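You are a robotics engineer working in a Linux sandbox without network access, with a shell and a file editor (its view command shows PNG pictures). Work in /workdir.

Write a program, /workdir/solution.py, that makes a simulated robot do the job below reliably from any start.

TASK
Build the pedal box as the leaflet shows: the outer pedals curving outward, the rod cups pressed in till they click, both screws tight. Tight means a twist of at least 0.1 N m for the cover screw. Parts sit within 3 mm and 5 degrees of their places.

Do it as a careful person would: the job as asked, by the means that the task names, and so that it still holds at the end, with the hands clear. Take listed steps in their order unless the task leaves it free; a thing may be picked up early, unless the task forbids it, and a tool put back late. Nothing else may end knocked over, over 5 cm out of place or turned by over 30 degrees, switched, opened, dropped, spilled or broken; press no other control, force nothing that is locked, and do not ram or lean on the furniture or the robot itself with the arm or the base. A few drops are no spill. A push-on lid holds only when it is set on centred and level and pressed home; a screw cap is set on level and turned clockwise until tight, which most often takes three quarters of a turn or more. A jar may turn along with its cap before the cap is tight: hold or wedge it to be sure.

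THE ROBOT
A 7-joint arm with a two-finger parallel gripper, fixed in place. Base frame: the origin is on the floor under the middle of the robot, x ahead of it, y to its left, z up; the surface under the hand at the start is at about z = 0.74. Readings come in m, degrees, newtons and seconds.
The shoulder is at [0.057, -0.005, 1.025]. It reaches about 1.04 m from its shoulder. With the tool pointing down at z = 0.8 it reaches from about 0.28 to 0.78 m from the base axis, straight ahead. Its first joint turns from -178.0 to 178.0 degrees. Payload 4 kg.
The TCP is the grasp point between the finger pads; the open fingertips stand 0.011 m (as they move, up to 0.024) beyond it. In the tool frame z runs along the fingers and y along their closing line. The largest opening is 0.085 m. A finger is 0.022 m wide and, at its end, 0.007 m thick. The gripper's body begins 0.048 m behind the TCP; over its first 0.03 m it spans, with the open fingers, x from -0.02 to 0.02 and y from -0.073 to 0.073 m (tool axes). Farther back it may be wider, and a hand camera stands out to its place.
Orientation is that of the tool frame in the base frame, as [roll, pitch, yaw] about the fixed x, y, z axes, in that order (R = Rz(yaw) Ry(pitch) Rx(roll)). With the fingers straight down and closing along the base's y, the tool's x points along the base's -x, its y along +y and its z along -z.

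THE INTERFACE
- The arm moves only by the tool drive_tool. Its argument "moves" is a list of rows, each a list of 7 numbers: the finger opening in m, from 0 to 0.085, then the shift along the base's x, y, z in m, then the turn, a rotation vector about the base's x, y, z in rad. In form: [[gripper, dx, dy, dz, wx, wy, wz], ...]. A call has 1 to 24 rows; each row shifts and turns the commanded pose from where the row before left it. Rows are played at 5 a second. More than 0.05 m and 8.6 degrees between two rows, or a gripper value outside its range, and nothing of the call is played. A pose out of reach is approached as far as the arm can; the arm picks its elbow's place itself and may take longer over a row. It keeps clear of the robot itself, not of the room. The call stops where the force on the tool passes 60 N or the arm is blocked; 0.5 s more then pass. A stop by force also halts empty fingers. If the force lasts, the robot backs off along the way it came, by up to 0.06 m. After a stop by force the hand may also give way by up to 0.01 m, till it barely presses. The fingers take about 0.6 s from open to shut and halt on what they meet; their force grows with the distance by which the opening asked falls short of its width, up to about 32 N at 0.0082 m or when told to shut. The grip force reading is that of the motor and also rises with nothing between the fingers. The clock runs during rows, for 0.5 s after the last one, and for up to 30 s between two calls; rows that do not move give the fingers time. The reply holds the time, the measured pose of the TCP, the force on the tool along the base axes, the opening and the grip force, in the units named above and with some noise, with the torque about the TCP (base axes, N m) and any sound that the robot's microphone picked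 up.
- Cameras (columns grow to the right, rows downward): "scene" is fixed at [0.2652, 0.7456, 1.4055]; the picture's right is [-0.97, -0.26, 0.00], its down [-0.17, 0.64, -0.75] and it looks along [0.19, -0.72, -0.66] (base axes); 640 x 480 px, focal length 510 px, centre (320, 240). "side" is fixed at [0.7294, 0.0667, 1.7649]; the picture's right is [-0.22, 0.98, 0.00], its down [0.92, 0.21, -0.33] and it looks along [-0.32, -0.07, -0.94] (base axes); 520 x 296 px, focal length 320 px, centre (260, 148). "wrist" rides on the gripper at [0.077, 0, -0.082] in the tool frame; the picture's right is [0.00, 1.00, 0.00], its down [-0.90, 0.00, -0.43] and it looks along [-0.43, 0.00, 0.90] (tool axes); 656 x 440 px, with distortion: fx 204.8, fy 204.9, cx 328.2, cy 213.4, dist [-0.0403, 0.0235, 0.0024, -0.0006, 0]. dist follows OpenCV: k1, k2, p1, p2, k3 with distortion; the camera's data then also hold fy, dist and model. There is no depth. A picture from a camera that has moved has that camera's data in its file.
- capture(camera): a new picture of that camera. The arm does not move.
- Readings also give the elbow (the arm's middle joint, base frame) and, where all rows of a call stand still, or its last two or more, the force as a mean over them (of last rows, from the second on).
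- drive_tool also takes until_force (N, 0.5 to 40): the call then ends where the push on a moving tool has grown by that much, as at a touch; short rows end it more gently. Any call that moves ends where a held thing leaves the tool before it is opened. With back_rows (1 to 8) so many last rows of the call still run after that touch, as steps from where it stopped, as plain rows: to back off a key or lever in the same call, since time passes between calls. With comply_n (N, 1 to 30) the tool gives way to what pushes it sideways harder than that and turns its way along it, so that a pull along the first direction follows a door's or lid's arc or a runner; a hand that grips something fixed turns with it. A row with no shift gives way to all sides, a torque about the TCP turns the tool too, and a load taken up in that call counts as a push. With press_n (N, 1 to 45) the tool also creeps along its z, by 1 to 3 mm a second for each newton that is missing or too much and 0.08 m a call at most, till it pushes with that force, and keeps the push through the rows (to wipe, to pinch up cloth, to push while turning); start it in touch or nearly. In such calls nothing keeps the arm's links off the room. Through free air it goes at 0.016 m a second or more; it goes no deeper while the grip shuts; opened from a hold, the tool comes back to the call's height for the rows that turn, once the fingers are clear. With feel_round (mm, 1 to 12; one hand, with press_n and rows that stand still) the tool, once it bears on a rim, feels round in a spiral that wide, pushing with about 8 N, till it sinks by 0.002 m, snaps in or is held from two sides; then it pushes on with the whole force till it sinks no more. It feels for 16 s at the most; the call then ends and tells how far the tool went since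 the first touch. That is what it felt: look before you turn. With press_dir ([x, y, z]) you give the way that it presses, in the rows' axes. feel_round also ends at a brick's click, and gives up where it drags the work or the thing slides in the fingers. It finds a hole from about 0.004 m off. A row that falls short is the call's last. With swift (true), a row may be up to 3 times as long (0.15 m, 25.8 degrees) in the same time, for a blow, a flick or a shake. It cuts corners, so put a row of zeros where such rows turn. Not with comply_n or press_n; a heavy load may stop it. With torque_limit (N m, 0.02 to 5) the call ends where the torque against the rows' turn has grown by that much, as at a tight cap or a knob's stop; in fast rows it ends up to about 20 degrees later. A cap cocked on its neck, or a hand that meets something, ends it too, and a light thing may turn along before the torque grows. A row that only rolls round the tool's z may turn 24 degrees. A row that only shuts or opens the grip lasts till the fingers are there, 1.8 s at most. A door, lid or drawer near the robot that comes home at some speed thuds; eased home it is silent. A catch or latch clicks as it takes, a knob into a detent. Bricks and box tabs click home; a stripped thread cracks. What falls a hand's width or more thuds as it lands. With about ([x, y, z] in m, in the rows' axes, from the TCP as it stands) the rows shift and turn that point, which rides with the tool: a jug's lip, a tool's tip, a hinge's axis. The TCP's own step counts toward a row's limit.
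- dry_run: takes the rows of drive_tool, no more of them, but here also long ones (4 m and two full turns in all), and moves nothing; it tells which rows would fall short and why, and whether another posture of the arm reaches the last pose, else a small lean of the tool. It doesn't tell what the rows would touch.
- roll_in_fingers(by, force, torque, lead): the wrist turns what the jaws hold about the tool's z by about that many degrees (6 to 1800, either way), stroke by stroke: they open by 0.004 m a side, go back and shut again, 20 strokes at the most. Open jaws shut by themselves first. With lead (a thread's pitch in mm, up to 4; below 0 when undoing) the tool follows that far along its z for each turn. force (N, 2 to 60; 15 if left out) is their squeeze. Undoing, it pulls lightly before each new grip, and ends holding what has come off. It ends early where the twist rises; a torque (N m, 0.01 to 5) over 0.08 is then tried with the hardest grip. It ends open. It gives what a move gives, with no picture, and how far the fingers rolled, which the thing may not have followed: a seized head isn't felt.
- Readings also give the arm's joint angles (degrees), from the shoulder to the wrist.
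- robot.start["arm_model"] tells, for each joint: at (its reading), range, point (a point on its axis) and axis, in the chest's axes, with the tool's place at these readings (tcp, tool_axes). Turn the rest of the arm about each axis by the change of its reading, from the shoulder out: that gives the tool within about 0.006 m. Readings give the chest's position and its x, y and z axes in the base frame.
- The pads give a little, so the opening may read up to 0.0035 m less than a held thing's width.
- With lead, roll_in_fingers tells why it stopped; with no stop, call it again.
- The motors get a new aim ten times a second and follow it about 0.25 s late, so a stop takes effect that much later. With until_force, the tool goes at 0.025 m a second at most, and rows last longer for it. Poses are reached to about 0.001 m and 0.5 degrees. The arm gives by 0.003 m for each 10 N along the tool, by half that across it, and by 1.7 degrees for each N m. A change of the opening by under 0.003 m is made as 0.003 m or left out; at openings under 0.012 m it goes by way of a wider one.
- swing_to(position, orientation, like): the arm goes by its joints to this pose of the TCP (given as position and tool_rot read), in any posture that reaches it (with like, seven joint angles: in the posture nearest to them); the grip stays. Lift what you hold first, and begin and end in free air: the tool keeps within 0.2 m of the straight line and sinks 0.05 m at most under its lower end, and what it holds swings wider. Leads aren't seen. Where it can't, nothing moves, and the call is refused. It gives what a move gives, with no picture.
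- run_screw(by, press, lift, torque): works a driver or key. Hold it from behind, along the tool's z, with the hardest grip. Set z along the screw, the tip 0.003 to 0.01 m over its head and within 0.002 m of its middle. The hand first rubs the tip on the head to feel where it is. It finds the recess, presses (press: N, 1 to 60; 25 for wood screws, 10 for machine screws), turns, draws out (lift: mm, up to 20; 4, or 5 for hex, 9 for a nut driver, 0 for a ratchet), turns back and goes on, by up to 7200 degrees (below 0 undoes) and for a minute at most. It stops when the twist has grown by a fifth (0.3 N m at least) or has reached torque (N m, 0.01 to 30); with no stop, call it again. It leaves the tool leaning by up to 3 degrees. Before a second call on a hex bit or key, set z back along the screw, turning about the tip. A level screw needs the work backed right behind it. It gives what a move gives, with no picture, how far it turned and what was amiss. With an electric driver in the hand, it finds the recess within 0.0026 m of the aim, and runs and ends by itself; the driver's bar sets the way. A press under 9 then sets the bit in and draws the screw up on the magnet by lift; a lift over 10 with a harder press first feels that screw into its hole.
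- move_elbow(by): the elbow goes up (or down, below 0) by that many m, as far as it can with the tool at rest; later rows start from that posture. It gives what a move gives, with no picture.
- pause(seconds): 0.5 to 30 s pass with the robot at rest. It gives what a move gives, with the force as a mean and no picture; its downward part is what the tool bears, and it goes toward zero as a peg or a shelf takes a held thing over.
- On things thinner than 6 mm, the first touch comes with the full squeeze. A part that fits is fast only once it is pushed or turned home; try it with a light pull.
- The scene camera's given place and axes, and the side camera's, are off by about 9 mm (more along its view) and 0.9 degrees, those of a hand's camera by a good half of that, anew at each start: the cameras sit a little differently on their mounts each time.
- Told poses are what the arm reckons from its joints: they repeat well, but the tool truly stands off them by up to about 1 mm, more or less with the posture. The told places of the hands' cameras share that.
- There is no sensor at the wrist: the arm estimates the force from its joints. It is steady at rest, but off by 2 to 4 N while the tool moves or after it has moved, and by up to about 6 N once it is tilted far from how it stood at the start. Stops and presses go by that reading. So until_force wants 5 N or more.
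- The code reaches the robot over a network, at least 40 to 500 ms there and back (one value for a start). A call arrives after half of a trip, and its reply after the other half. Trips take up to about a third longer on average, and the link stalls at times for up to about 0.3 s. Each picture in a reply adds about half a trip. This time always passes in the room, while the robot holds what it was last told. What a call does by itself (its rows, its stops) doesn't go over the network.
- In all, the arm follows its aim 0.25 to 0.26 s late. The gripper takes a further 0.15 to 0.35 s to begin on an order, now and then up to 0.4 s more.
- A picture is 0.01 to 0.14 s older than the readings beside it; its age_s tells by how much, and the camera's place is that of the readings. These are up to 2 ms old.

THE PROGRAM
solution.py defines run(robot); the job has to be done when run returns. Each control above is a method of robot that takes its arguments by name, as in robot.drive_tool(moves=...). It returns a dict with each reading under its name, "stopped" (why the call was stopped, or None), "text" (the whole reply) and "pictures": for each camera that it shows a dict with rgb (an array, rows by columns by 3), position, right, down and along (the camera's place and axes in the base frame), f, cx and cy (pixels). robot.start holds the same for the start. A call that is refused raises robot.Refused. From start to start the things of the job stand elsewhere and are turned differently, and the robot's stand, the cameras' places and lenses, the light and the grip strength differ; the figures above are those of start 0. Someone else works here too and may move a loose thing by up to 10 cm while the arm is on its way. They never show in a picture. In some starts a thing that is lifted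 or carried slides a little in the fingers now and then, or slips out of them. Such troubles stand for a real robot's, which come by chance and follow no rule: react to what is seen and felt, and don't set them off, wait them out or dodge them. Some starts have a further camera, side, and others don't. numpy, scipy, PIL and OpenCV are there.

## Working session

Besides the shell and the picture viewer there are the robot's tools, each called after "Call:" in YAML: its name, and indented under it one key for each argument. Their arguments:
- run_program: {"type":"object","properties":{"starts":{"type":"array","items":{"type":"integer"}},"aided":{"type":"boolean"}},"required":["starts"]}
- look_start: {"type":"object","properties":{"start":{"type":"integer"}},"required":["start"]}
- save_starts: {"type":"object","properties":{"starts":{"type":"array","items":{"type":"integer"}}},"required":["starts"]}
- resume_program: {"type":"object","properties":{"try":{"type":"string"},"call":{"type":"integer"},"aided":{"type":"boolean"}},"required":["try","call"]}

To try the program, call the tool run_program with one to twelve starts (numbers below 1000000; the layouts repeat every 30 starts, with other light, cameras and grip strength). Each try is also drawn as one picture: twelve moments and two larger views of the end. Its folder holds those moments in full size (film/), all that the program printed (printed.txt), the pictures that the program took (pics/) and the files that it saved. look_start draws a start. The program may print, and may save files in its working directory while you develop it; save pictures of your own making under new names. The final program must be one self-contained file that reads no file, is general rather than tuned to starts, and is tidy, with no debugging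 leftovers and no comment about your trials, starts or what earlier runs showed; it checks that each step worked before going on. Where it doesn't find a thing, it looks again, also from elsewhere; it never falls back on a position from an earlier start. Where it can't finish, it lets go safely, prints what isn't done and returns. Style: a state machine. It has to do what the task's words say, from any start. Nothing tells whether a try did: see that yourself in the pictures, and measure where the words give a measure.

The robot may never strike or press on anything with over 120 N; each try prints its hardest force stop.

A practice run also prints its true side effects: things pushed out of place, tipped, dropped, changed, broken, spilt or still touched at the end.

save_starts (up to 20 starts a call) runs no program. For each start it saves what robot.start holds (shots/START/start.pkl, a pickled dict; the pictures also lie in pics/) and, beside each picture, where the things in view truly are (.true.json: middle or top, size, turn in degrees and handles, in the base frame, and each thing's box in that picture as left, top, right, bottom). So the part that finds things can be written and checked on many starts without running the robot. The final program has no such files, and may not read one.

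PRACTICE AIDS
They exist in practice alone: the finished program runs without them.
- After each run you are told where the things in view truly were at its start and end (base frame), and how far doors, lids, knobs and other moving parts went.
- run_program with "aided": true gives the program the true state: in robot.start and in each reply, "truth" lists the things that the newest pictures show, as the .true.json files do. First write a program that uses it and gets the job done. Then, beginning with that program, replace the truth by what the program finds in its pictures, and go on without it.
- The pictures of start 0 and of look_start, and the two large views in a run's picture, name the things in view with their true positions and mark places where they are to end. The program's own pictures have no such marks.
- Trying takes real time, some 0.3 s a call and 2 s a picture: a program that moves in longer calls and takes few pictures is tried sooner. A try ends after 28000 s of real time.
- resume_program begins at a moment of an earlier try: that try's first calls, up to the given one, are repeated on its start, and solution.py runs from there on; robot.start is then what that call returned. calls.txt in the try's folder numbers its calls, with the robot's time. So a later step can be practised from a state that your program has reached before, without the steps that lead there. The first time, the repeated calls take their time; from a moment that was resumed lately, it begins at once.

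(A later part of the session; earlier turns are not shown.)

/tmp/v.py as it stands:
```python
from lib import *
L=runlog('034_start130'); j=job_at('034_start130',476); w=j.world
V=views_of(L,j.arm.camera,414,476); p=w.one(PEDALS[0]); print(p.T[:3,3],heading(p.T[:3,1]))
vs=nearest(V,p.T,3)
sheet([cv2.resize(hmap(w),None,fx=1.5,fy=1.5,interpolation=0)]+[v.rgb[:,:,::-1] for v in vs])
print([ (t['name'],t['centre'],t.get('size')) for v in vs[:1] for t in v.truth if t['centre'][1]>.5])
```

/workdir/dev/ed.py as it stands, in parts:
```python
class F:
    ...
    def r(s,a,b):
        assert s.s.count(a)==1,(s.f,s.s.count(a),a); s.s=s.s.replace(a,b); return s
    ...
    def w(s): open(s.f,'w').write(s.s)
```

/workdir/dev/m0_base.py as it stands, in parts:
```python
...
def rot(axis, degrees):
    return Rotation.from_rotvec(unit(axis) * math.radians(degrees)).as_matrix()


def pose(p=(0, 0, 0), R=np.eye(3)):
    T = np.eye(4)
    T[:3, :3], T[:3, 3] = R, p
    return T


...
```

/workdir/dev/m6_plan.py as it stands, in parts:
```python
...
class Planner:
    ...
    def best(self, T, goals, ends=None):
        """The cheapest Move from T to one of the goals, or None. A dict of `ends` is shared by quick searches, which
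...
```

```bash
cd /workdir/dev; cat m9_job.py wrap.py mk.py lib.py
```

```text
# ---------------------------------------------------------------- the job as a state machine

PATIENCE = 60
FEET_MARGINS = {CUP: 0.028, SCREW: 0.028, **dict.fromkeys((COVER, *PEDALS), 0.006)}


def cheapest(moves):
    return min(filter(None, moves), key=lambda move: move.cost, default=None)


class Job:
    """Each state does one step and gives the next state. Any Trouble leads to `recover`."""

    def __init__(self, robot):
        self.arm, self.world = Arm(robot), World()
        self.hand = Hand(self.arm, self.world)
        self.surveys, self.stuck = 0, []

    def run(self):
        """Go from state to state, till the job is done or too many of them in a row have brought it no further."""
        state, furthest, effort = self.survey, 0, 0
        while state:
            try:
                state = state()
            except (Trouble, self.arm.robot.Refused) as trouble:
                print(f"{state.__name__}: {trouble}")
                state = self.recover
            done = sum(bool(thing.base) + thing.run_down + thing.tight for thing in self.world.things)
            furthest, effort = max(furthest, done), 0 if done > furthest else effort + 1
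            if state and effort > PATIENCE:
                state = self.give_up

    def steps(self):
        """The states for the steps that are not done, in the leaflet's order, each with what it leaves to do."""
        world, screws = self.world, [screw for screw in self.world.all(SCREW) if screw.base]

        def open_seats(*kinds):
            return sum(COUNTS[kind] for kind in kinds) - len(world.all(*kinds)) + len(world.loose(*kinds))

        steps = [(self.fit_felt, open_seats(FELT), "felts to fit"), (self.fit_pedal, open_seats(*PEDALS), "pedals to fit"),
                 (self.fit_cup, open_seats(CUP), "rod cups to press in"), (self.fit_cover, open_seats(COVER), "cover to put on"),
                 (self.run_down, sum(not screw.run_down for screw in screws), "screws to run down"),
                 (self.fit_screw, open_seats(SCREW), "screws to set in"),
                 (self.tighten, sum(not screw.tight for screw in screws), "screws to tighten"),
                 (self.return_driver, int(self.driver_is_away()), "screwdriver to put back")]
        return [(state, f"{count} {words}") for state, count, words in steps if count]

    def driver_is_away(self):
        home = self.world.homes.get(DRIVER)
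        return home is not None and (bool(self.hand.load) or not any(
            np.linalg.norm(driver.middle - apply(home, DRIVER.shape.middle)) < 0.025 and driver.T[:3, 2] @ home[:3, 2] > 0.96
            for driver in self.world.all(DRIVER)))

    def next_step(self):
        steps = self.steps()
        return steps[0][0] if steps else self.finish

    def survey(self):
        """Find everything; where something is missing, look once more from other places before going on."""
        for _ in range(2):
            self.world.take_stock(self.hand.survey(0.025 * bool(self.surveys) * level(137 * self.surveys)))
            self.surveys += 1
            if not self.world.missing():
                break
        return self.next_step

    def recover(self):
        if self.hand.holds():
            self.hand.put_back()
        self.hand.lift()
        return self.survey

    def give_up(self):
        """Set down what is held, or at least let go of it, and tell what is left to do."""
        for action in (self.hand.put_back, self.hand.let_go):
            with contextlib.suppress(Trouble, self.arm.robot.Refused):
                if self.hand.holds():
                    action()
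        with contextlib.suppress(Trouble, self.arm.robot.Refused):
            self.hand.lift()
        print("Not done: " + ", ".join(words for _, words in self.steps()))

    def finish(self):
        print("The pedal box is built.")

    def fit_felt(self):
        box = self.world.one(BOX)
        seat = next(seat for seat in FELT_SEATS if not self.world.seated(box, seat))
        return self.supply([(felt, box, seat) for felt in self.world.loose(FELT)])

    def fit_pedal(self):
        """First clear the place of the feet and what lies on the pedals."""
        world, box = self.world, self.world.one(BOX)
        pedals = world.loose(*PEDALS)
        in_way = [thing for kind, margin in FEET_MARGINS.items() for thing in world.within(feet_zone(box, margin), kind)]
        riding = [cup for cup in world.loose(CUP) if world.around(cup, 1, *PEDALS)
                  and (cup.middle[2] > TABLE + 0.0115 or 0.3 < abs(cup.T[2, 2]) < 0.9)]
        if move := self.parking([thing for thing in in_way + riding if thing not in pedals]):
            return self.park(move)
        if len(in_way) == 1 and in_way[0] in pedals:
            pedals = in_way
        elif in_way:
            return self.park(self.parking(in_way) or self.parking(self.neighbours(in_way)), in_way)
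        return self.supply([(pedal, box, PEDAL_SEATS[PEDALS.index(pedal.kind)]) for pedal in pedals])

    def fit_cup(self):
        pedal = next(pedal for pedal in self.world.all(*PEDALS) if not self.world.seated(pedal, CUP_SEAT))
        return self.supply([(cup, pedal, CUP_SEAT) for cup in self.world.loose(CUP)])

    def fit_cover(self):
        return self.supply([(self.world.one(COVER), self.world.one(BOX), COVER_SEAT)])

    def fit_screw(self):
        cover = self.world.one(COVER)
        seat = next(seat for seat in SCREW_SEATS if not self.world.seated(cover, seat))
        return self.supply([(screw, cover, seat) for screw in self.world.loose(SCREW)])

    def run_down(self):
        self.hand.run_down(next(screw for screw in self.world.all(SCREW) if screw.base and not screw.run_down))
        return self.next_step

    def tighten(self):
        screw, driver = next(screw for screw in self.world.all(SCREW) if not screw.tight), self.world.one(DRIVER)
        if self.hand.load:
            self.hand.tighten(screw)
            return self.next_step
        move = not driver.perch and Planner(self.world, self.arm, driver).best(driver.T, seat_goals(DRIVER, screw.T))
        if not move or move.cost > 20:
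            detour = self.parking([driver])
            if not move or detour and detour.cost < move.cost - 6:
                return self.park(detour, [driver])
        self.hand.take(move)
        return self.next_step

    def return_driver(self):
        if self.hand.load:
            self.hand.put_back()
            return self.next_step
        driver = self.world.one(DRIVER)
        return self.park(Planner(self.world, self.arm, driver).best(driver.T, lying_goals(self.world.homes[DRIVER])), [driver])

    def supply(self, choices):
        """Set one of the things into its seat, or else bring one to a place from which that can be done."""
        things = [thing for thing, _, _ in choices]
        if not things:
            raise Trouble("not seen: " + ", ".join(self.world.missing()))
        move = cheapest(Planner(self.world, self.arm, thing).best(
            thing.T, seat_goals(thing.kind, shifted(base.T @ seat, ENTRIES[thing.kind][2] * Z))) for thing, base, seat in choices)
        if move and move.thing.kind in LARGE and move.thing.perch and (detour := self.parking([move.thing])):
            return self.park(detour)
        if not move or move.taking > 7:
            detour = self.parking(things)
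            if detour and (not move or detour.taking < move.taking - 4):
                return self.park(detour)
        if not move:
            return self.park(self.parking(self.neighbours(things)), things)
        _, base, seat = choices[things.index(move.thing)]
        self.build_in(move, base, seat)
        return self.next_step

    def neighbours(self, things):
        return list({id(other): other for thing in things for other in self.world.around(thing, 20, *PARTS)}.values())

    def parking(self, things):
        """The cheapest Move of one of the things to a free place."""
        return cheapest(Planner(self.world, self.arm, thing).parking() for thing in things)

    def park(self, move, things=()):
        """Carry a move out. Without one, the `things` are stuck."""
        if not move:
            self.stuck = things
            return self.nudge
        if self.hand.take(move):
            self.hand.put_down(self.hand.load.goal)
        return self.next_step

    def nudge(self):
        """Tip over or slide away one of the things for which no grip was found."""
        standing = [thing for thing in self.stuck if thing.kind is SCREW and thing.T[2, 2] < -0.9]
        if standing:
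            self.hand.tip_over(standing[0])
        elif not any(self.hand.drag(thing) for thing in self.stuck):
            raise Trouble("no way to grip the next part was found")
        return self.survey

    def build_in(self, move, base, seat):
        planned = base.T
        if self.hand.take(move):
            self.hand.put_in(base, seat, planned)


def run(robot):
    Job(robot).run()


# ================================================================ development wrapper
import pickle, time, sys, traceback, base64, zlib
np.set_printoptions(precision=4, suppress=True, linewidth=200)
KN = {k.name: k for k in COUNTS}
KD = {'parts block': BLOCK, 'pedal box': BOX, 'pedal box cover': COVER, 'felt buffer': FELT, 'sustain pedal': PEDALS[2], 'soft pedal': PEDALS[0],
      'sostenuto pedal': PEDALS[1], 'cross screwdriver': DRIVER, 'rod cup': CUP, 'cover screw': SCREW}
SEATS = FELT_SEATS + PEDAL_SEATS + [CUP_SEAT, COVER_SEAT] + SCREW_SEATS
TC = {BOX: (0, .02, .032), COVER: (0, 0, .028), PEDALS[0]: (-.0055, -.05, .0075), PEDALS[1]: (0, -.05, .007), PEDALS[2]: (.0055, -.05, .0075),
      FELT: (0, 0, .009), CUP: (0, 0, .0035), SCREW: (0, 0, -.0078), DRIVER: (0, 0, .102), BLOCK: (0, 0, .011)}


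class Proxy:
    def __init__(s, robot, n=0):
        s.r, s.start, s.Refused, s.n, s.truth, s.t = robot, robot.start, robot.Refused, n, None, 0
        s.f = open('log.pkl', 'wb'); pickle.dump(('start', {'n': n}, robot.start), s.f)

    def __getattr__(s, name):
        def call(**kw):
            s.n += 1
            try:
                r = getattr(s.r, name)(**kw)
            except s.Refused as e:
                pickle.dump((name, kw, str(e)), s.f); s.f.flush(); say(f'refused {name}: {str(e)[:80]}')
                raise
            pickle.dump((name, kw, r), s.f); s.f.flush()
            if name == 'capture': s.truth = r.get('truth')
            s.t = r.get('time', s.t)
            for l in r['text'].split('\n'):
                if l.startswith('heard') or 'out of reach' in l: say('   ' + l[:100])
            if r['stopped'] and 'changed by as much' not in r['stopped']: say('   stop: ' + r['stopped'][:110])
            return r
        return call


def say(txt):
    with open('trace.txt', 'a') as f: print(f'[{P.n} {P.t:.0f}s] {txt}', file=f)


def mm(v): return np.round(np.asarray(v) * 1000, 1).tolist()
def yl(T): return f'({round(heading(T[:3,1])-90)%360},{round(math.degrees(math.asin(-T[2,0])))},{round(math.degrees(math.asin(T[2,1])))})'
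def err(th):
    ts = [t for t in P.truth or () if KD.get(t['name']) is th.kind]
    if not ts: return ''
    c = apply(th.T, TC[th.kind]); t = min(ts, key=lambda t: np.linalg.norm(c - t['centre']))
    return f"err{np.round((c - t['centre']) * 1000).astype(int).tolist()} tilt{t['tilt']}"


class Pk(pickle.Pickler):
    def persistent_id(s, o):
        if isinstance(o, Kind): return ('k', o.name)
        if isinstance(o, Shape): return ('s', next(k.name for k in COUNTS if k.shape is o))
        if isinstance(o, Proxy): return ('p', 0)
        if isinstance(o, type) and o.__name__ in globals() and globals()[o.__name__] is o and o.__module__ == Job.__module__: return ('c', o.__name__)
        if isinstance(o, np.ndarray):
            for i, x in enumerate(SEATS):
                if x is o: return ('t', i)
class Up(pickle.Unpickler):
    def persistent_load(s, p):
        return {'k': lambda: KN[p[1]], 's': lambda: KN[p[1]].shape, 'p': lambda: P, 't': lambda: SEATS[p[1]], 'c': lambda: globals()[p[1]]}[p[0]]()


def after(cls, name, f, before=None):
    old = getattr(cls, name)
    def new(s, *a, **k):
        b = before(s, *a, **k) if before else None
        r = old(s, *a, **k); f(s, r, b, *a, **k); return r
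    new.__name__ = name; setattr(cls, name, new)


def checkpoint(job, name):
    import io
    b = io.BytesIO(); Pk(b).dump((job, name))
    with open('check.pkl', 'ab') as f: pickle.dump((P.n, name, zlib.compress(b.getvalue())), f)


def instrument():
    global fit
    N = lambda *a, **k: None
    old_fit, last = fit, [None]
    def fit(*a, **k):
        r = old_fit(*a, **k); last[0] = r[1] and round(r[1], 2); return r
    for n in ('survey', 'recover', 'next_step', 'give_up'): after(Job, n, N, lambda s, n=n: (checkpoint(s, n), n != 'next_step' and say('== ' + n)))
    after(World, 'take_stock', lambda s, r, b, *a: say(f'stock missing {s.missing()} cpu {time.process_time():.0f}'))
    after(World, 'confirm', lambda s, r, b, th, v: say(f'  confirm {r} moved{mm(th.middle - b)} up{th.T[2,2]:.2f} {err(th)}'), lambda s, th, v: th.middle)
    after(Hand, 'find_box', lambda s, r, b, *a: say(f'  box {last[0]} moved{mm(s.world.one(BOX).middle - b)[:2]} {err(s.world.one(BOX))}'), lambda s, *a: s.world.one(BOX).middle)
    after(Hand, 'take', lambda s, r, b, m: say(f'  took {yl(s.load.grasp)} w{s.arm.opening*1000:.1f} c{s.load.taking:.0f}' if r else '  replan'),
          lambda s, m: say(f'TAKE {m.thing.kind.name} at {m.thing.middle.round(3).tolist()} {yl(m.grasp)} c{m.taking:.0f}/{m.cost-m.taking:.0f}'))
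    after(Hand, 'study_load', lambda s, r, b, *a: say(f'  load {last[0]} d{mm(apply(s.load.hold, s.load.thing.shape.middle) - apply(b, s.load.thing.shape.middle))} '
          f'r{np.degrees(turn_between(b, s.load.hold)).round(1).tolist()} {err(s.load.thing)}'), lambda s, *a: s.load.hold)
    after(Hand, 'lower', lambda s, r, b, *a: say(f'  lower {r*1000:.1f} {yl(s.arm.T)} F{s.arm.reply["ft_force"]}'))
    after(Hand, 'put_down', N, lambda s, g: say(f' down at {g[:3,3].round(3).tolist()}'))
    after(Hand, 'check_seat', lambda s, r, b, th, *a: say(f'  sits {last[0]} d{mm(th.own[:3,3] - b[:3,3])} {err(th)}'), lambda s, th, *a: th.own)
    after(Hand, 'place_tip', lambda s, r, b, *a: say(f'  tip d{mm(s.arm.T[:3,:3] @ (s.load.hold[:3,3] - b[:3,3]))}'), lambda s, *a: s.load.hold)
    after(World, 'refit', lambda s, r, b, th, v, sl=0, *a, **k: sl is CENTRED and say(f'  head {last[0]} d{mm(th.middle - b)} {err(th)}'), lambda s, th, *a, **k: th.middle)
    after(World, 'toppled', lambda s, r, b, *a: r and say('  toppled'))
    after(Arm, 'roll', lambda s, r, b, *a: say(f'  roll {s.reply.get("fingers rolled")} z{s.T[2,3]:.4f} F{s.reply["ft_force"]}'))
    after(Arm, 'twist', lambda s, r, b, *a: say(f'  twist {r[1]} {r[0]:.0f} dz{(s.T[2,3]-b[2,3])*1000:.1f} M{s.reply["torque"][2]} F{s.reply["ft_force"]}'), lambda s, *a: s.T)
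    yaws = lambda: [t['yaw'] for t in P.truth or () if t['name'] == 'cover screw']
    after(Hand, 'tighten', lambda s, r, b, th: (s.look(), say(f'  TIGHT {b} -> {yaws()}')), lambda s, th: yaws())
    after(Hand, 'drag', lambda s, r, b, th: (s.look(), say(f'  DRAG {th.kind.name} {r} {err(th)}')))
    if STRESS:
        rng, old_check, drops = np.random.default_rng(int(abs(P.start['pictures']['wrist']['rgb'].sum()))), Hand.check_load, {}
        def check_load(s):
            if s.holds() and sys._getframe(1).f_code.co_name in ('hover', 'look'):
                k = s.load.thing.kind; name = k.name.split()[-1]
                near = np.linalg.norm(s.arm.T[:2, 3] - s.world.one(BOX).T[:2, 3]) < 0.19
                if drops.get(name, 0) < STRESS.get(name, 0) and rng.random() < (0.3 if near else 0.02):
                    drops[name] = drops.get(name, 0) + 1
                    s.arm.move(shifted(s.arm.T, [*rng.normal(0, .012, 2), 0.002])); say(f'DROP {k.name} at {s.arm.T[:3,3].round(3).tolist()}')
                    s.arm.set_grip(s.arm.opening + 0.012); s.arm.dropped = True
            old_check(s)
        Hand.check_load = check_load
    old_recover, count = Job.recover, [0]
    def recover(s):
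        count[0] += 1
        return s.give_up if count[0] >= MAX_TROUBLES else old_recover(s)
    Job.recover = recover
    old_init = Trouble.__init__
    Trouble.__init__ = lambda s, m: (old_init(s, m), say('TROUBLE ' + m)) and None


Thing.perch = 0
World.grasps = []
Camera.tuned = True
RESUME = None
MAX_TROUBLES = 3
STRESS = None


def run(robot):
    global P
    P = Proxy(robot, RESUME[0] if RESUME else 0); instrument()
    try:
        if not RESUME: return Job(P).run()
        import io
        job, name = Up(io.BytesIO(zlib.decompress(base64.b64decode(RESUME[1])))).load()
        job.world.__dict__.setdefault('grasps', [])
        job.survey, first = (lambda: (job.__dict__.pop('survey'), getattr(job, name))[1]), None
        job.run()
    except Exception:
        traceback.print_exc(file=sys.stdout); say(traceback.format_exc())
    finally:
        say(f'END cpu {time.process_time():.0f}')
"""mk.py [final | resume RUN CALL] [t=N]"""
import sys,glob,pickle,base64,os,re
D=os.path.dirname(os.path.abspath(__file__)); a=sys.argv[1:]
src=''.join(open(f).read() for f in sorted(glob.glob(D+'/m[0-9]*_*.py')))
if 'final' in a:
    src=re.sub(r'.*if DEBUG is not None.*\n','',src).replace('DEBUG = None\n\n\n','')
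else:
    w=open(D+'/wrap.py').read()
    for x in a:
        if x.startswith('t='): w=w.replace('MAX_TROUBLES = 3','MAX_TROUBLES = '+x[2:])
        if x.startswith('s='): w=w.replace('STRESS = None','STRESS = dict('+x[2:]+')')
    if 'resume' in a:
        d=glob.glob(f'{D}/../runs/{a[1]}')[-1]; cs=[]
        with open(d+'/check.pkl','rb') as f:
            while True:
                try: cs.append(pickle.load(f))
                except EOFError: break
        n,name,b=[c for c in cs if c[0]<=int(a[2])][-1]; print(os.path.basename(d),'call',n,name)
        w=w.replace('RESUME = None',f'RESUME = ({n}, {base64.b64encode(b)!r})')
    src+=w
compile(src,'s','exec'); open(D+'/../solution.py','w').write(src)
import os
os.environ['OMP_NUM_THREADS']=os.environ['OPENBLAS_NUM_THREADS']='1'
import sys,pickle,glob,time
D=os.path.dirname(os.path.abspath(__file__))
for f in sorted(glob.glob(D+'/m[0-9]*_*.py')): exec(compile(open(f).read(),f,'exec'))
exec(open(D+'/ex.py').read()); cv2.setNumThreads(0)
np.set_printoptions(precision=4,suppress=True,linewidth=160)
def load(f): return pickle.load(open(f,'rb'))
def readlog(d):
    out=[]
    with open(glob.glob(f'{D}/../runs/{d}')[-1]+'/log.pkl','rb') as f:
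        while True:
            try: out.append(pickle.load(f))
            except Exception: return out
def survey(st,cal=True):
    cam=Camera(); f=f'{D}/../runs/020_start{st}/survey.pkl'
    if os.path.exists(f): s,rs=load(f)
    else:
        L=readlog(f'02[12]_start{st}'); s=L[0][2]; rs=[dict(r,arm=L[i-1][2]) for i,(n,k,r) in enumerate(L) if n=='capture']
    V=[View(cam,r['pictures']['wrist'],Tof(r['arm']),r['arm']['gripper_width']) for r in rs]
    f=f'{D}/../tmp/cal{st}.pkl'
    if cal and os.path.exists(f): cam.correction,cam.hue=load(f); cam.tuned=True
    truth={}
    for r in rs:
        for t in r['truth']: truth[(t['name'],tuple(t['centre']))]=t
    return s,cam,V,list(truth.values())
KN={k.name:k for k in COUNTS}
def world_of(st):
    th,cl,be=load(f'{D}/../tmp/world{st}.pkl'); w=World(); w.things=[Thing(KN[n],T) for n,T in th]; w.clutter,w.beyond=cl,be; return w
def pmap(f,xs):
    import multiprocessing as mp
    with mp.get_context('fork').Pool(2) as p:
        for r in p.imap(f,xs): print(r,flush=True)
def hmap(w,txt=''):
    H=np.maximum(w.clutter,relief(w.scene(),CELL)); im=cv2.applyColorMap((np.sqrt(H/.28)*255).astype(np.uint8),cv2.COLORMAP_TURBO); im[w.beyond&(H==0)]=90
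    im=im.copy(); cv2.putText(im,str(txt),(5,25),0,.8,(255,255,255),2); return im
def tpose(t):
    T=flat_pose(*t['centre'][:2],t['yaw']); n=t['name']
    if n=='pedal box': return T@pose((0,-.02,0))
    if n.endswith('pedal'): return T@pose(({'sustain':-.0055,'soft':.0055,'sostenuto':0}[n.split()[0]],.05,0))
    if 'driver' in n: return lying(apply(T,[.101,0,.0066]),t['yaw'],3.2)
    return T
KD={'parts block':BLOCK,'pedal box':BOX,'pedal box cover':COVER,'felt buffer':FELT,'sustain pedal':PEDALS[2],'soft pedal':PEDALS[0],'sostenuto pedal':PEDALS[1],'cross screwdriver':DRIVER,'rod cup':CUP,'cover screw':SCREW}
SH={k:v.shape for k,v in KD.items() if v not in (CUP,SCREW)}
def draw(v,scene,k=3,crop=True,pad=12):
    im=cv2.resize(v.rgb[:,:,::-1],None,fx=k,fy=k,interpolation=cv2.INTER_CUBIC); P=[]
    for i,(sh,T) in enumerate(scene):
        e=Edges(v,sh,T,scene[:i]+scene[i+1:])
        if not len(e.points): continue
        e.search(T,2); px=v.project(apply(T,e.points)); m=e.misses(apply(T,e.points))
        if i==0: P=px
        for p,f,d in zip(px,e.found,m): cv2.circle(im,tuple(((p+.5)*k-.5).round().astype(int).tolist()),1 if k>3 else 0,(0,255,0) if f and abs(d)<1 else (255,0,255),-1)
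    if crop and len(P):
        a=np.maximum(0,(P.min(0)-pad)*k).astype(int); b=((P.max(0)+pad)*k).astype(int); im=im[a[1]:b[1],a[0]:b[0]]
    return im
def sheet(ims,w=1500,name='a'):
    rows=[[]]
    for im in ims:
        if rows[-1] and sum(i.shape[1]+2 for i in rows[-1])+im.shape[1]>w: rows.append([])
        rows[-1].append(im[:,:w])
    out=[]
    for r in rows:
        h=max(i.shape[0] for i in r); r=np.hstack([cv2.copyMakeBorder(i,0,h-i.shape[0]+2,0,2,0) for i in r]); out.append(cv2.copyMakeBorder(r,0,0,0,max(0,w+4-r.shape[1]),0)[:,:w+4])
    cv2.imwrite(f'{D}/../tmp/{name}.png',np.vstack(out))
def diff(T,T0): return np.round((T[:3,3]-T0[:3,3])*1000,1),np.round(np.degrees(turn_between(T0,T)),1)
def cam21():
    x,Mt=load(f'{D}/../runs/004_start21/he.pkl'); cam=Camera(); cam.correction=twist_pose(x); cam.mount=Mt; cam.hue=np.array([.865,1,1.105]); return cam
def vload(f,cam):
    r=load(f'{D}/../runs/{f}.pkl'); return View(cam,r['pictures']['wrist'],r['arm']['gripper_width'])

def compare(w,truth):
    out=[]
    for n,k in KD.items():
        ts=[t for t in truth if t['name']==n]
        for th in w.all(k):
            if k.round and k is not DRIVER: d=min((th.middle-t['centre'] for t in ts),key=np.linalg.norm)
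            else: d=th.T[:3,3]-tpose(ts[0])[:3,3]
            if k is FELT and abs(th.T[2,2])<.9: out.append('felt lying')
            if np.linalg.norm(d[:2])>(.005 if k in (BLOCK,DRIVER) else .003): out.append(f'{k.name} {np.round(d*1000).astype(int).tolist()}')
    return out,w.missing()

import io,zlib
def runlog(d):
    "dict call number -> (name, kw, reply)"
    L=readlog(d); n=L[0][1].get('n',0); return {n+i:x for i,x in enumerate(L)}
def job_at(d,call):
    ns=dict(globals()); exec(open(D+'/wrap.py').read(),ns); ns['P']=None; cs=[]
    with open(glob.glob(f'{D}/../runs/{d}')[-1]+'/check.pkl','rb') as f:
        while True:
            try: cs.append(pickle.load(f))
            except EOFError: break
    n,name,b=[c for c in cs if c[0]<=call][-1]
    return ns['Up'](io.BytesIO(zlib.decompress(b))).load()[0]
def views_of(L,cam,a,b):
    out=[]
    for n in range(a,b+1):
        if n in L and L[n][0]=='capture' and L[n][1]['camera']=='wrist':
            v=View(cam,L[n][2]['pictures']['wrist'],Tof(L[n-1][2]),L[n-1][2]['gripper_width']); v.truth=L[n][2].get('truth'); v.n=n; out.append(v)
    return out
def crop(v,p,r=30,k=6):
    c=v.project(np.array(p,float)); M=np.array([[k,0,k*(r-c[0])],[0,k,k*(r-c[1])]]); return cv2.warpAffine(v.rgb[:,:,::-1],M,(2*r*k,2*r*k),flags=cv2.INTER_CUBIC)
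def over(v,sh,T,r=30,k=6,others=()):
    p=apply(T,sh.middle); im=crop(v,p,r,k); c=v.project(p); im=(255*(im/255.)**.6).astype(np.uint8)
    e=Edges(v,sh,T,list(others))
    if len(e.points):
        e.search(T,2); m=e.misses(apply(T,e.points))
        for q,f,d in zip(v.project(apply(T,e.points)),e.found,m): cv2.circle(im,tuple(((q-c+r)*k).round().astype(int).tolist()),1,(0,255,0) if f and abs(d)<1 else (255,0,255),-1)
    cv2.putText(im,str(getattr(v,'n','')),(3,14),0,.5,(0,255,255)); return im
def calls(L,a,b):
    for n in range(a,b+1):
        if n in L:
            nm,kw,r=L[n]
            if isinstance(r,str) or nm=='capture': print(n,nm); continue
            o={k:v for k,v in kw.items() if k not in('moves','like','orientation','position','about','press_dir')}
            print(n,nm[:5],o,r['position'],r['tool_rot'],'F',r['ft_force'],'M',r['torque'][2],'w',r['gripper_width'],(r['stopped'] or '')[:45])
```

```bash
cd /workdir/dev; cat ed.py; python - <<'E'
from ed import F
F('m4_map.py').r('''        yield pose(best[0, :3], Rotation.from_euler("xyz", best[0, 3:]).as_matrix()) @ pose(-middle) @ kind.rest
''','''        for yaw in (0, 180):
            yield pose(best[0, :3], Rotation.from_euler("xyz", best[0, 3:]).as_matrix() @ rot(Z, yaw)) @ pose(-middle) @ kind.rest
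''').r('''the views leave for them. Each is the best of a swarm of poses that closes in."""''','''the views leave for them. Each is the best of a swarm of poses that closes in, either way round."""''').w()
E
ls -t *.py | head; cat t9.py | head -40; cat t.py; cat fin.py
```

```text
class F:
    def __init__(s,f): s.f=f; s.s=open(f).read()
    def r(s,a,b):
        assert s.s.count(a)==1,(s.f,s.s.count(a),a); s.s=s.s.replace(a,b); return s
    def cut(s,a,b,new):
        i=s.s.index(a); j=s.s.index(b,i) if b else len(s.s); s.s=s.s[:i]+new+s.s[j:]; return s
    def w(s): open(s.f,'w').write(s.s)
m4_map.py
v.py
mk.py
wrap.py
sim.py
m9_job.py
m8_hand.py
m6_plan.py
m5_world.py
e.py
from lib import *
L=runlog('030_start16'); j=job_at('030_start16',785); w=j.world; w.grasps=[]
w.take_stock(views_of(L,j.arm.camera,725,785))
s=[t for t in w.all(SCREW) if t.T[2,2]<-.5][0]; p=Planner(w,j.arm,s); goals=p.sites(SCREW.rest); print(len(goals), s.T)
ups=np.array([g.T[2,:3] for g in goals]); import collections; C=collections.Counter()
for g in p.square_grips(s.T):
    sl=ups@g.held[:3,:3].T@g.R[:,2]
    if sl.min()>FLATTEST: C['slope']+=1; continue
    place,sh=p.seat_pads(g,.0205,goals[sl.argmin()])
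    if sh>99: C['pads']+=1; continue
    st=p.strain(pose(place,g.R),.0205,.0105)
    if st>99: C['strain']+=1; continue
    e=p.end(inv(pose(place,g.R))@g.held,g.width,goals); C['end' if e[0]>99 else 'ok']+=1
print(C); cv2.imwrite('../tmp/a.png',hmap(w))
from lib import *
import lib
def one(st):
    mode=sys.argv[1]; lib.DEBUG=[]
    s,cam,V,truth=survey(st,cal=mode!='cal'); w=world_of(st) if mode=='small' else World(); t0=time.time()
    w.take_stock(V)
    pickle.dump((cam.correction,cam.hue),open(f'../tmp/cal{st}.pkl','wb'))
    pickle.dump(([(t.kind.name,t.T) for t in w.things],w.clutter,w.beyond),open(f'../tmp/world{st}.pkl','wb'))
    o=''
    for k in (FELT,CUP,SCREW):
        ts=[t['centre'] for t in truth if KD.get(t['name']) is k]; c=[(sc,[np.linalg.norm(m-t) for t in ts]) for n,sc,m in lib.DEBUG if n==k.name]
        o+=f" {min(max([sc for sc,d in c if d[i]<.008]+[0]) for i in range(len(ts))):.2f}/{max([sc for sc,d in c if min(d)>.014]+[0]):.2f}"
    c=compare(w,truth)
    return f'{st} {time.time()-t0:.0f}s{o} {c if c[0] or c[1] else ""}'
sts=[int(a) for a in sys.argv[2:]] or range(30)
pmap(one,sts)
for k in range(2): sheet([cv2.resize(hmap(world_of(st),st),None,fx=.95,fy=.95) for st in range(15*k,15*k+15)],1620,'ab'[k])
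"fin.py RUNGLOB: end errors in the box frame from the last truths + tighten summary"
from lib import *
import re
for d in sorted(glob.glob('../runs/'+sys.argv[1])):
    L=readlog(os.path.basename(d)); last={}; 
    for n,k,r in L:
        if n=='capture' and r.get('truth'):
            names={t['name'] for t in r['truth']}
            for nm in names:
                ts=[t for t in r['truth'] if t['name']==nm]
                if len(ts)>=len(last.get(nm,[])) or nm not in('felt buffer','rod cup','cover screw'): last[nm]=ts
    if 'pedal box' not in last: continue
    B=tpose(last['pedal box'][0]); o=[]
    for nm,x in (('soft pedal',-.0755),('sostenuto pedal',0),('sustain pedal',.0755)):
        t=last[nm][0]; e=(apply(inv(B),t['centre'])-(x,-.0315,.035))*1000; o.append(f"{np.round(e).astype(int).tolist()}{(t['yaw']-last['pedal box'][0]['yaw']+180)%360-180:+.0f}/{t['tilt']}")
    tr=open(d+'/trace.txt').read()
    tw=re.findall(r'TIGHT (\[.*\]) -> (\[.*\])',tr)
    print(os.path.basename(d)[4:],' '.join(o).replace(', ',','),'sight',tr.count('  head '),'twists',tr.count('twist '),[ [round((a-b)%360) for a,b in zip(eval(x),eval(y))] for x,y in tw],'probes',tr.count(' lower '),'cpu',re.findall(r'END cpu (\d+)',tr))
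```

```bash
cd /workdir/dev; python mk.py t=22 s=pedal=2,screwdriver=2,cover=2; cat v.py | head -30; (time python t.py small) 2>&1 | tail -36
```

```text
from lib import *
import re
R='034_start137'; L=runlog(R)
for n in [1182,1242,1303,1364,1426,1485]:
    j=job_at(R,1182); w=j.world; V=views_of(L,j.arm.camera,n-62,n)[-17:]; t0=time.time()
    for d in w.all(DRIVER): w.things.remove(d)
    out=[]
    for T in tumbled_guesses(V,w.scene(),DRIVER):
        T2,s=w.match(Thing(DRIVER,T),nearest(V,T,8),T,TUMBLED,reaches=(8,5,3,2)); out.append((np.round(apply(T2,(0,0,.102)),3).tolist(),round(T2[2,2],2),round(s or 0,2)))
    print(n,f'{time.time()-t0:.0f}s',out)
j=job_at('034_start130',476); w=j.world; p=w.one(PEDALS[0]); t0=time.time(); a,b=Planner(w,j.arm,p).dragging(); print(time.time()-t0,a,b[:3,3])
0 7s 0.58/0.17 0.67/0.27 0.47/0.13 
1 9s 0.77/0.15 0.54/0.20 0.61/0.16 
2 7s 0.57/0.11 0.56/0.20 0.45/0.36 
3 8s 0.73/0.18 0.55/0.28 0.66/0.28 
4 7s 0.82/0.16 0.67/0.21 0.60/0.25 
5 8s 0.70/0.20 0.63/0.28 0.47/0.13 
6 8s 0.78/0.17 0.55/0.22 0.53/0.05 
7 7s 0.79/0.20 0.48/0.24 0.50/0.09 
8 8s 0.73/0.17 0.52/0.24 0.64/0.09 
9 8s 0.76/0.16 0.57/0.20 0.49/0.23 
10 7s 0.71/0.20 0.45/0.26 0.59/0.00 
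11 7s 0.86/0.16 0.41/0.25 0.58/0.08 
12 7s 0.76/0.17 0.57/0.25 0.60/0.28 
13 7s 0.76/0.18 0.62/0.30 0.44/0.19 
14 8s 0.66/0.17 0.53/0.20 0.55/0.23 
15 7s 0.76/0.18 0.55/0.12 0.61/0.07 
16 8s 0.78/0.15 0.56/0.02 0.48/0.14 
17 8s 0.72/0.18 0.49/0.17 0.50/0.25 (['sustain pedal [-3, 0, 0]'], [])
18 8s 0.52/0.19 0.58/0.23 0.59/0.20 
19 8s 0.75/0.17 0.67/0.24 0.43/0.16 
20 7s 0.71/0.19 0.52/0.25 0.53/0.12 
21 7s 0.79/0.19 0.64/0.25 0.47/0.08 
22 8s 0.72/0.14 0.52/0.23 0.61/0.13 
23 7s 0.64/0.15 0.44/0.19 0.59/0.28 
24 7s 0.67/0.16 0.71/0.25 0.47/0.17 
25 7s 0.63/0.19 0.58/0.11 0.68/0.10 
26 7s 0.67/0.22 0.69/0.30 0.47/0.26 
27 7s 0.64/0.18 0.53/0.24 0.66/0.00 
28 8s 0.76/0.12 0.57/0.18 0.57/0.33 
29 7s 0.79/0.18 0.50/0.23 0.60/0.07 

real	1m53.576s
user	3m41.648s
sys	0m1.518s
```

```bash
cd /workdir/dev; python mk.py t=14
```

```text
(no output)
```

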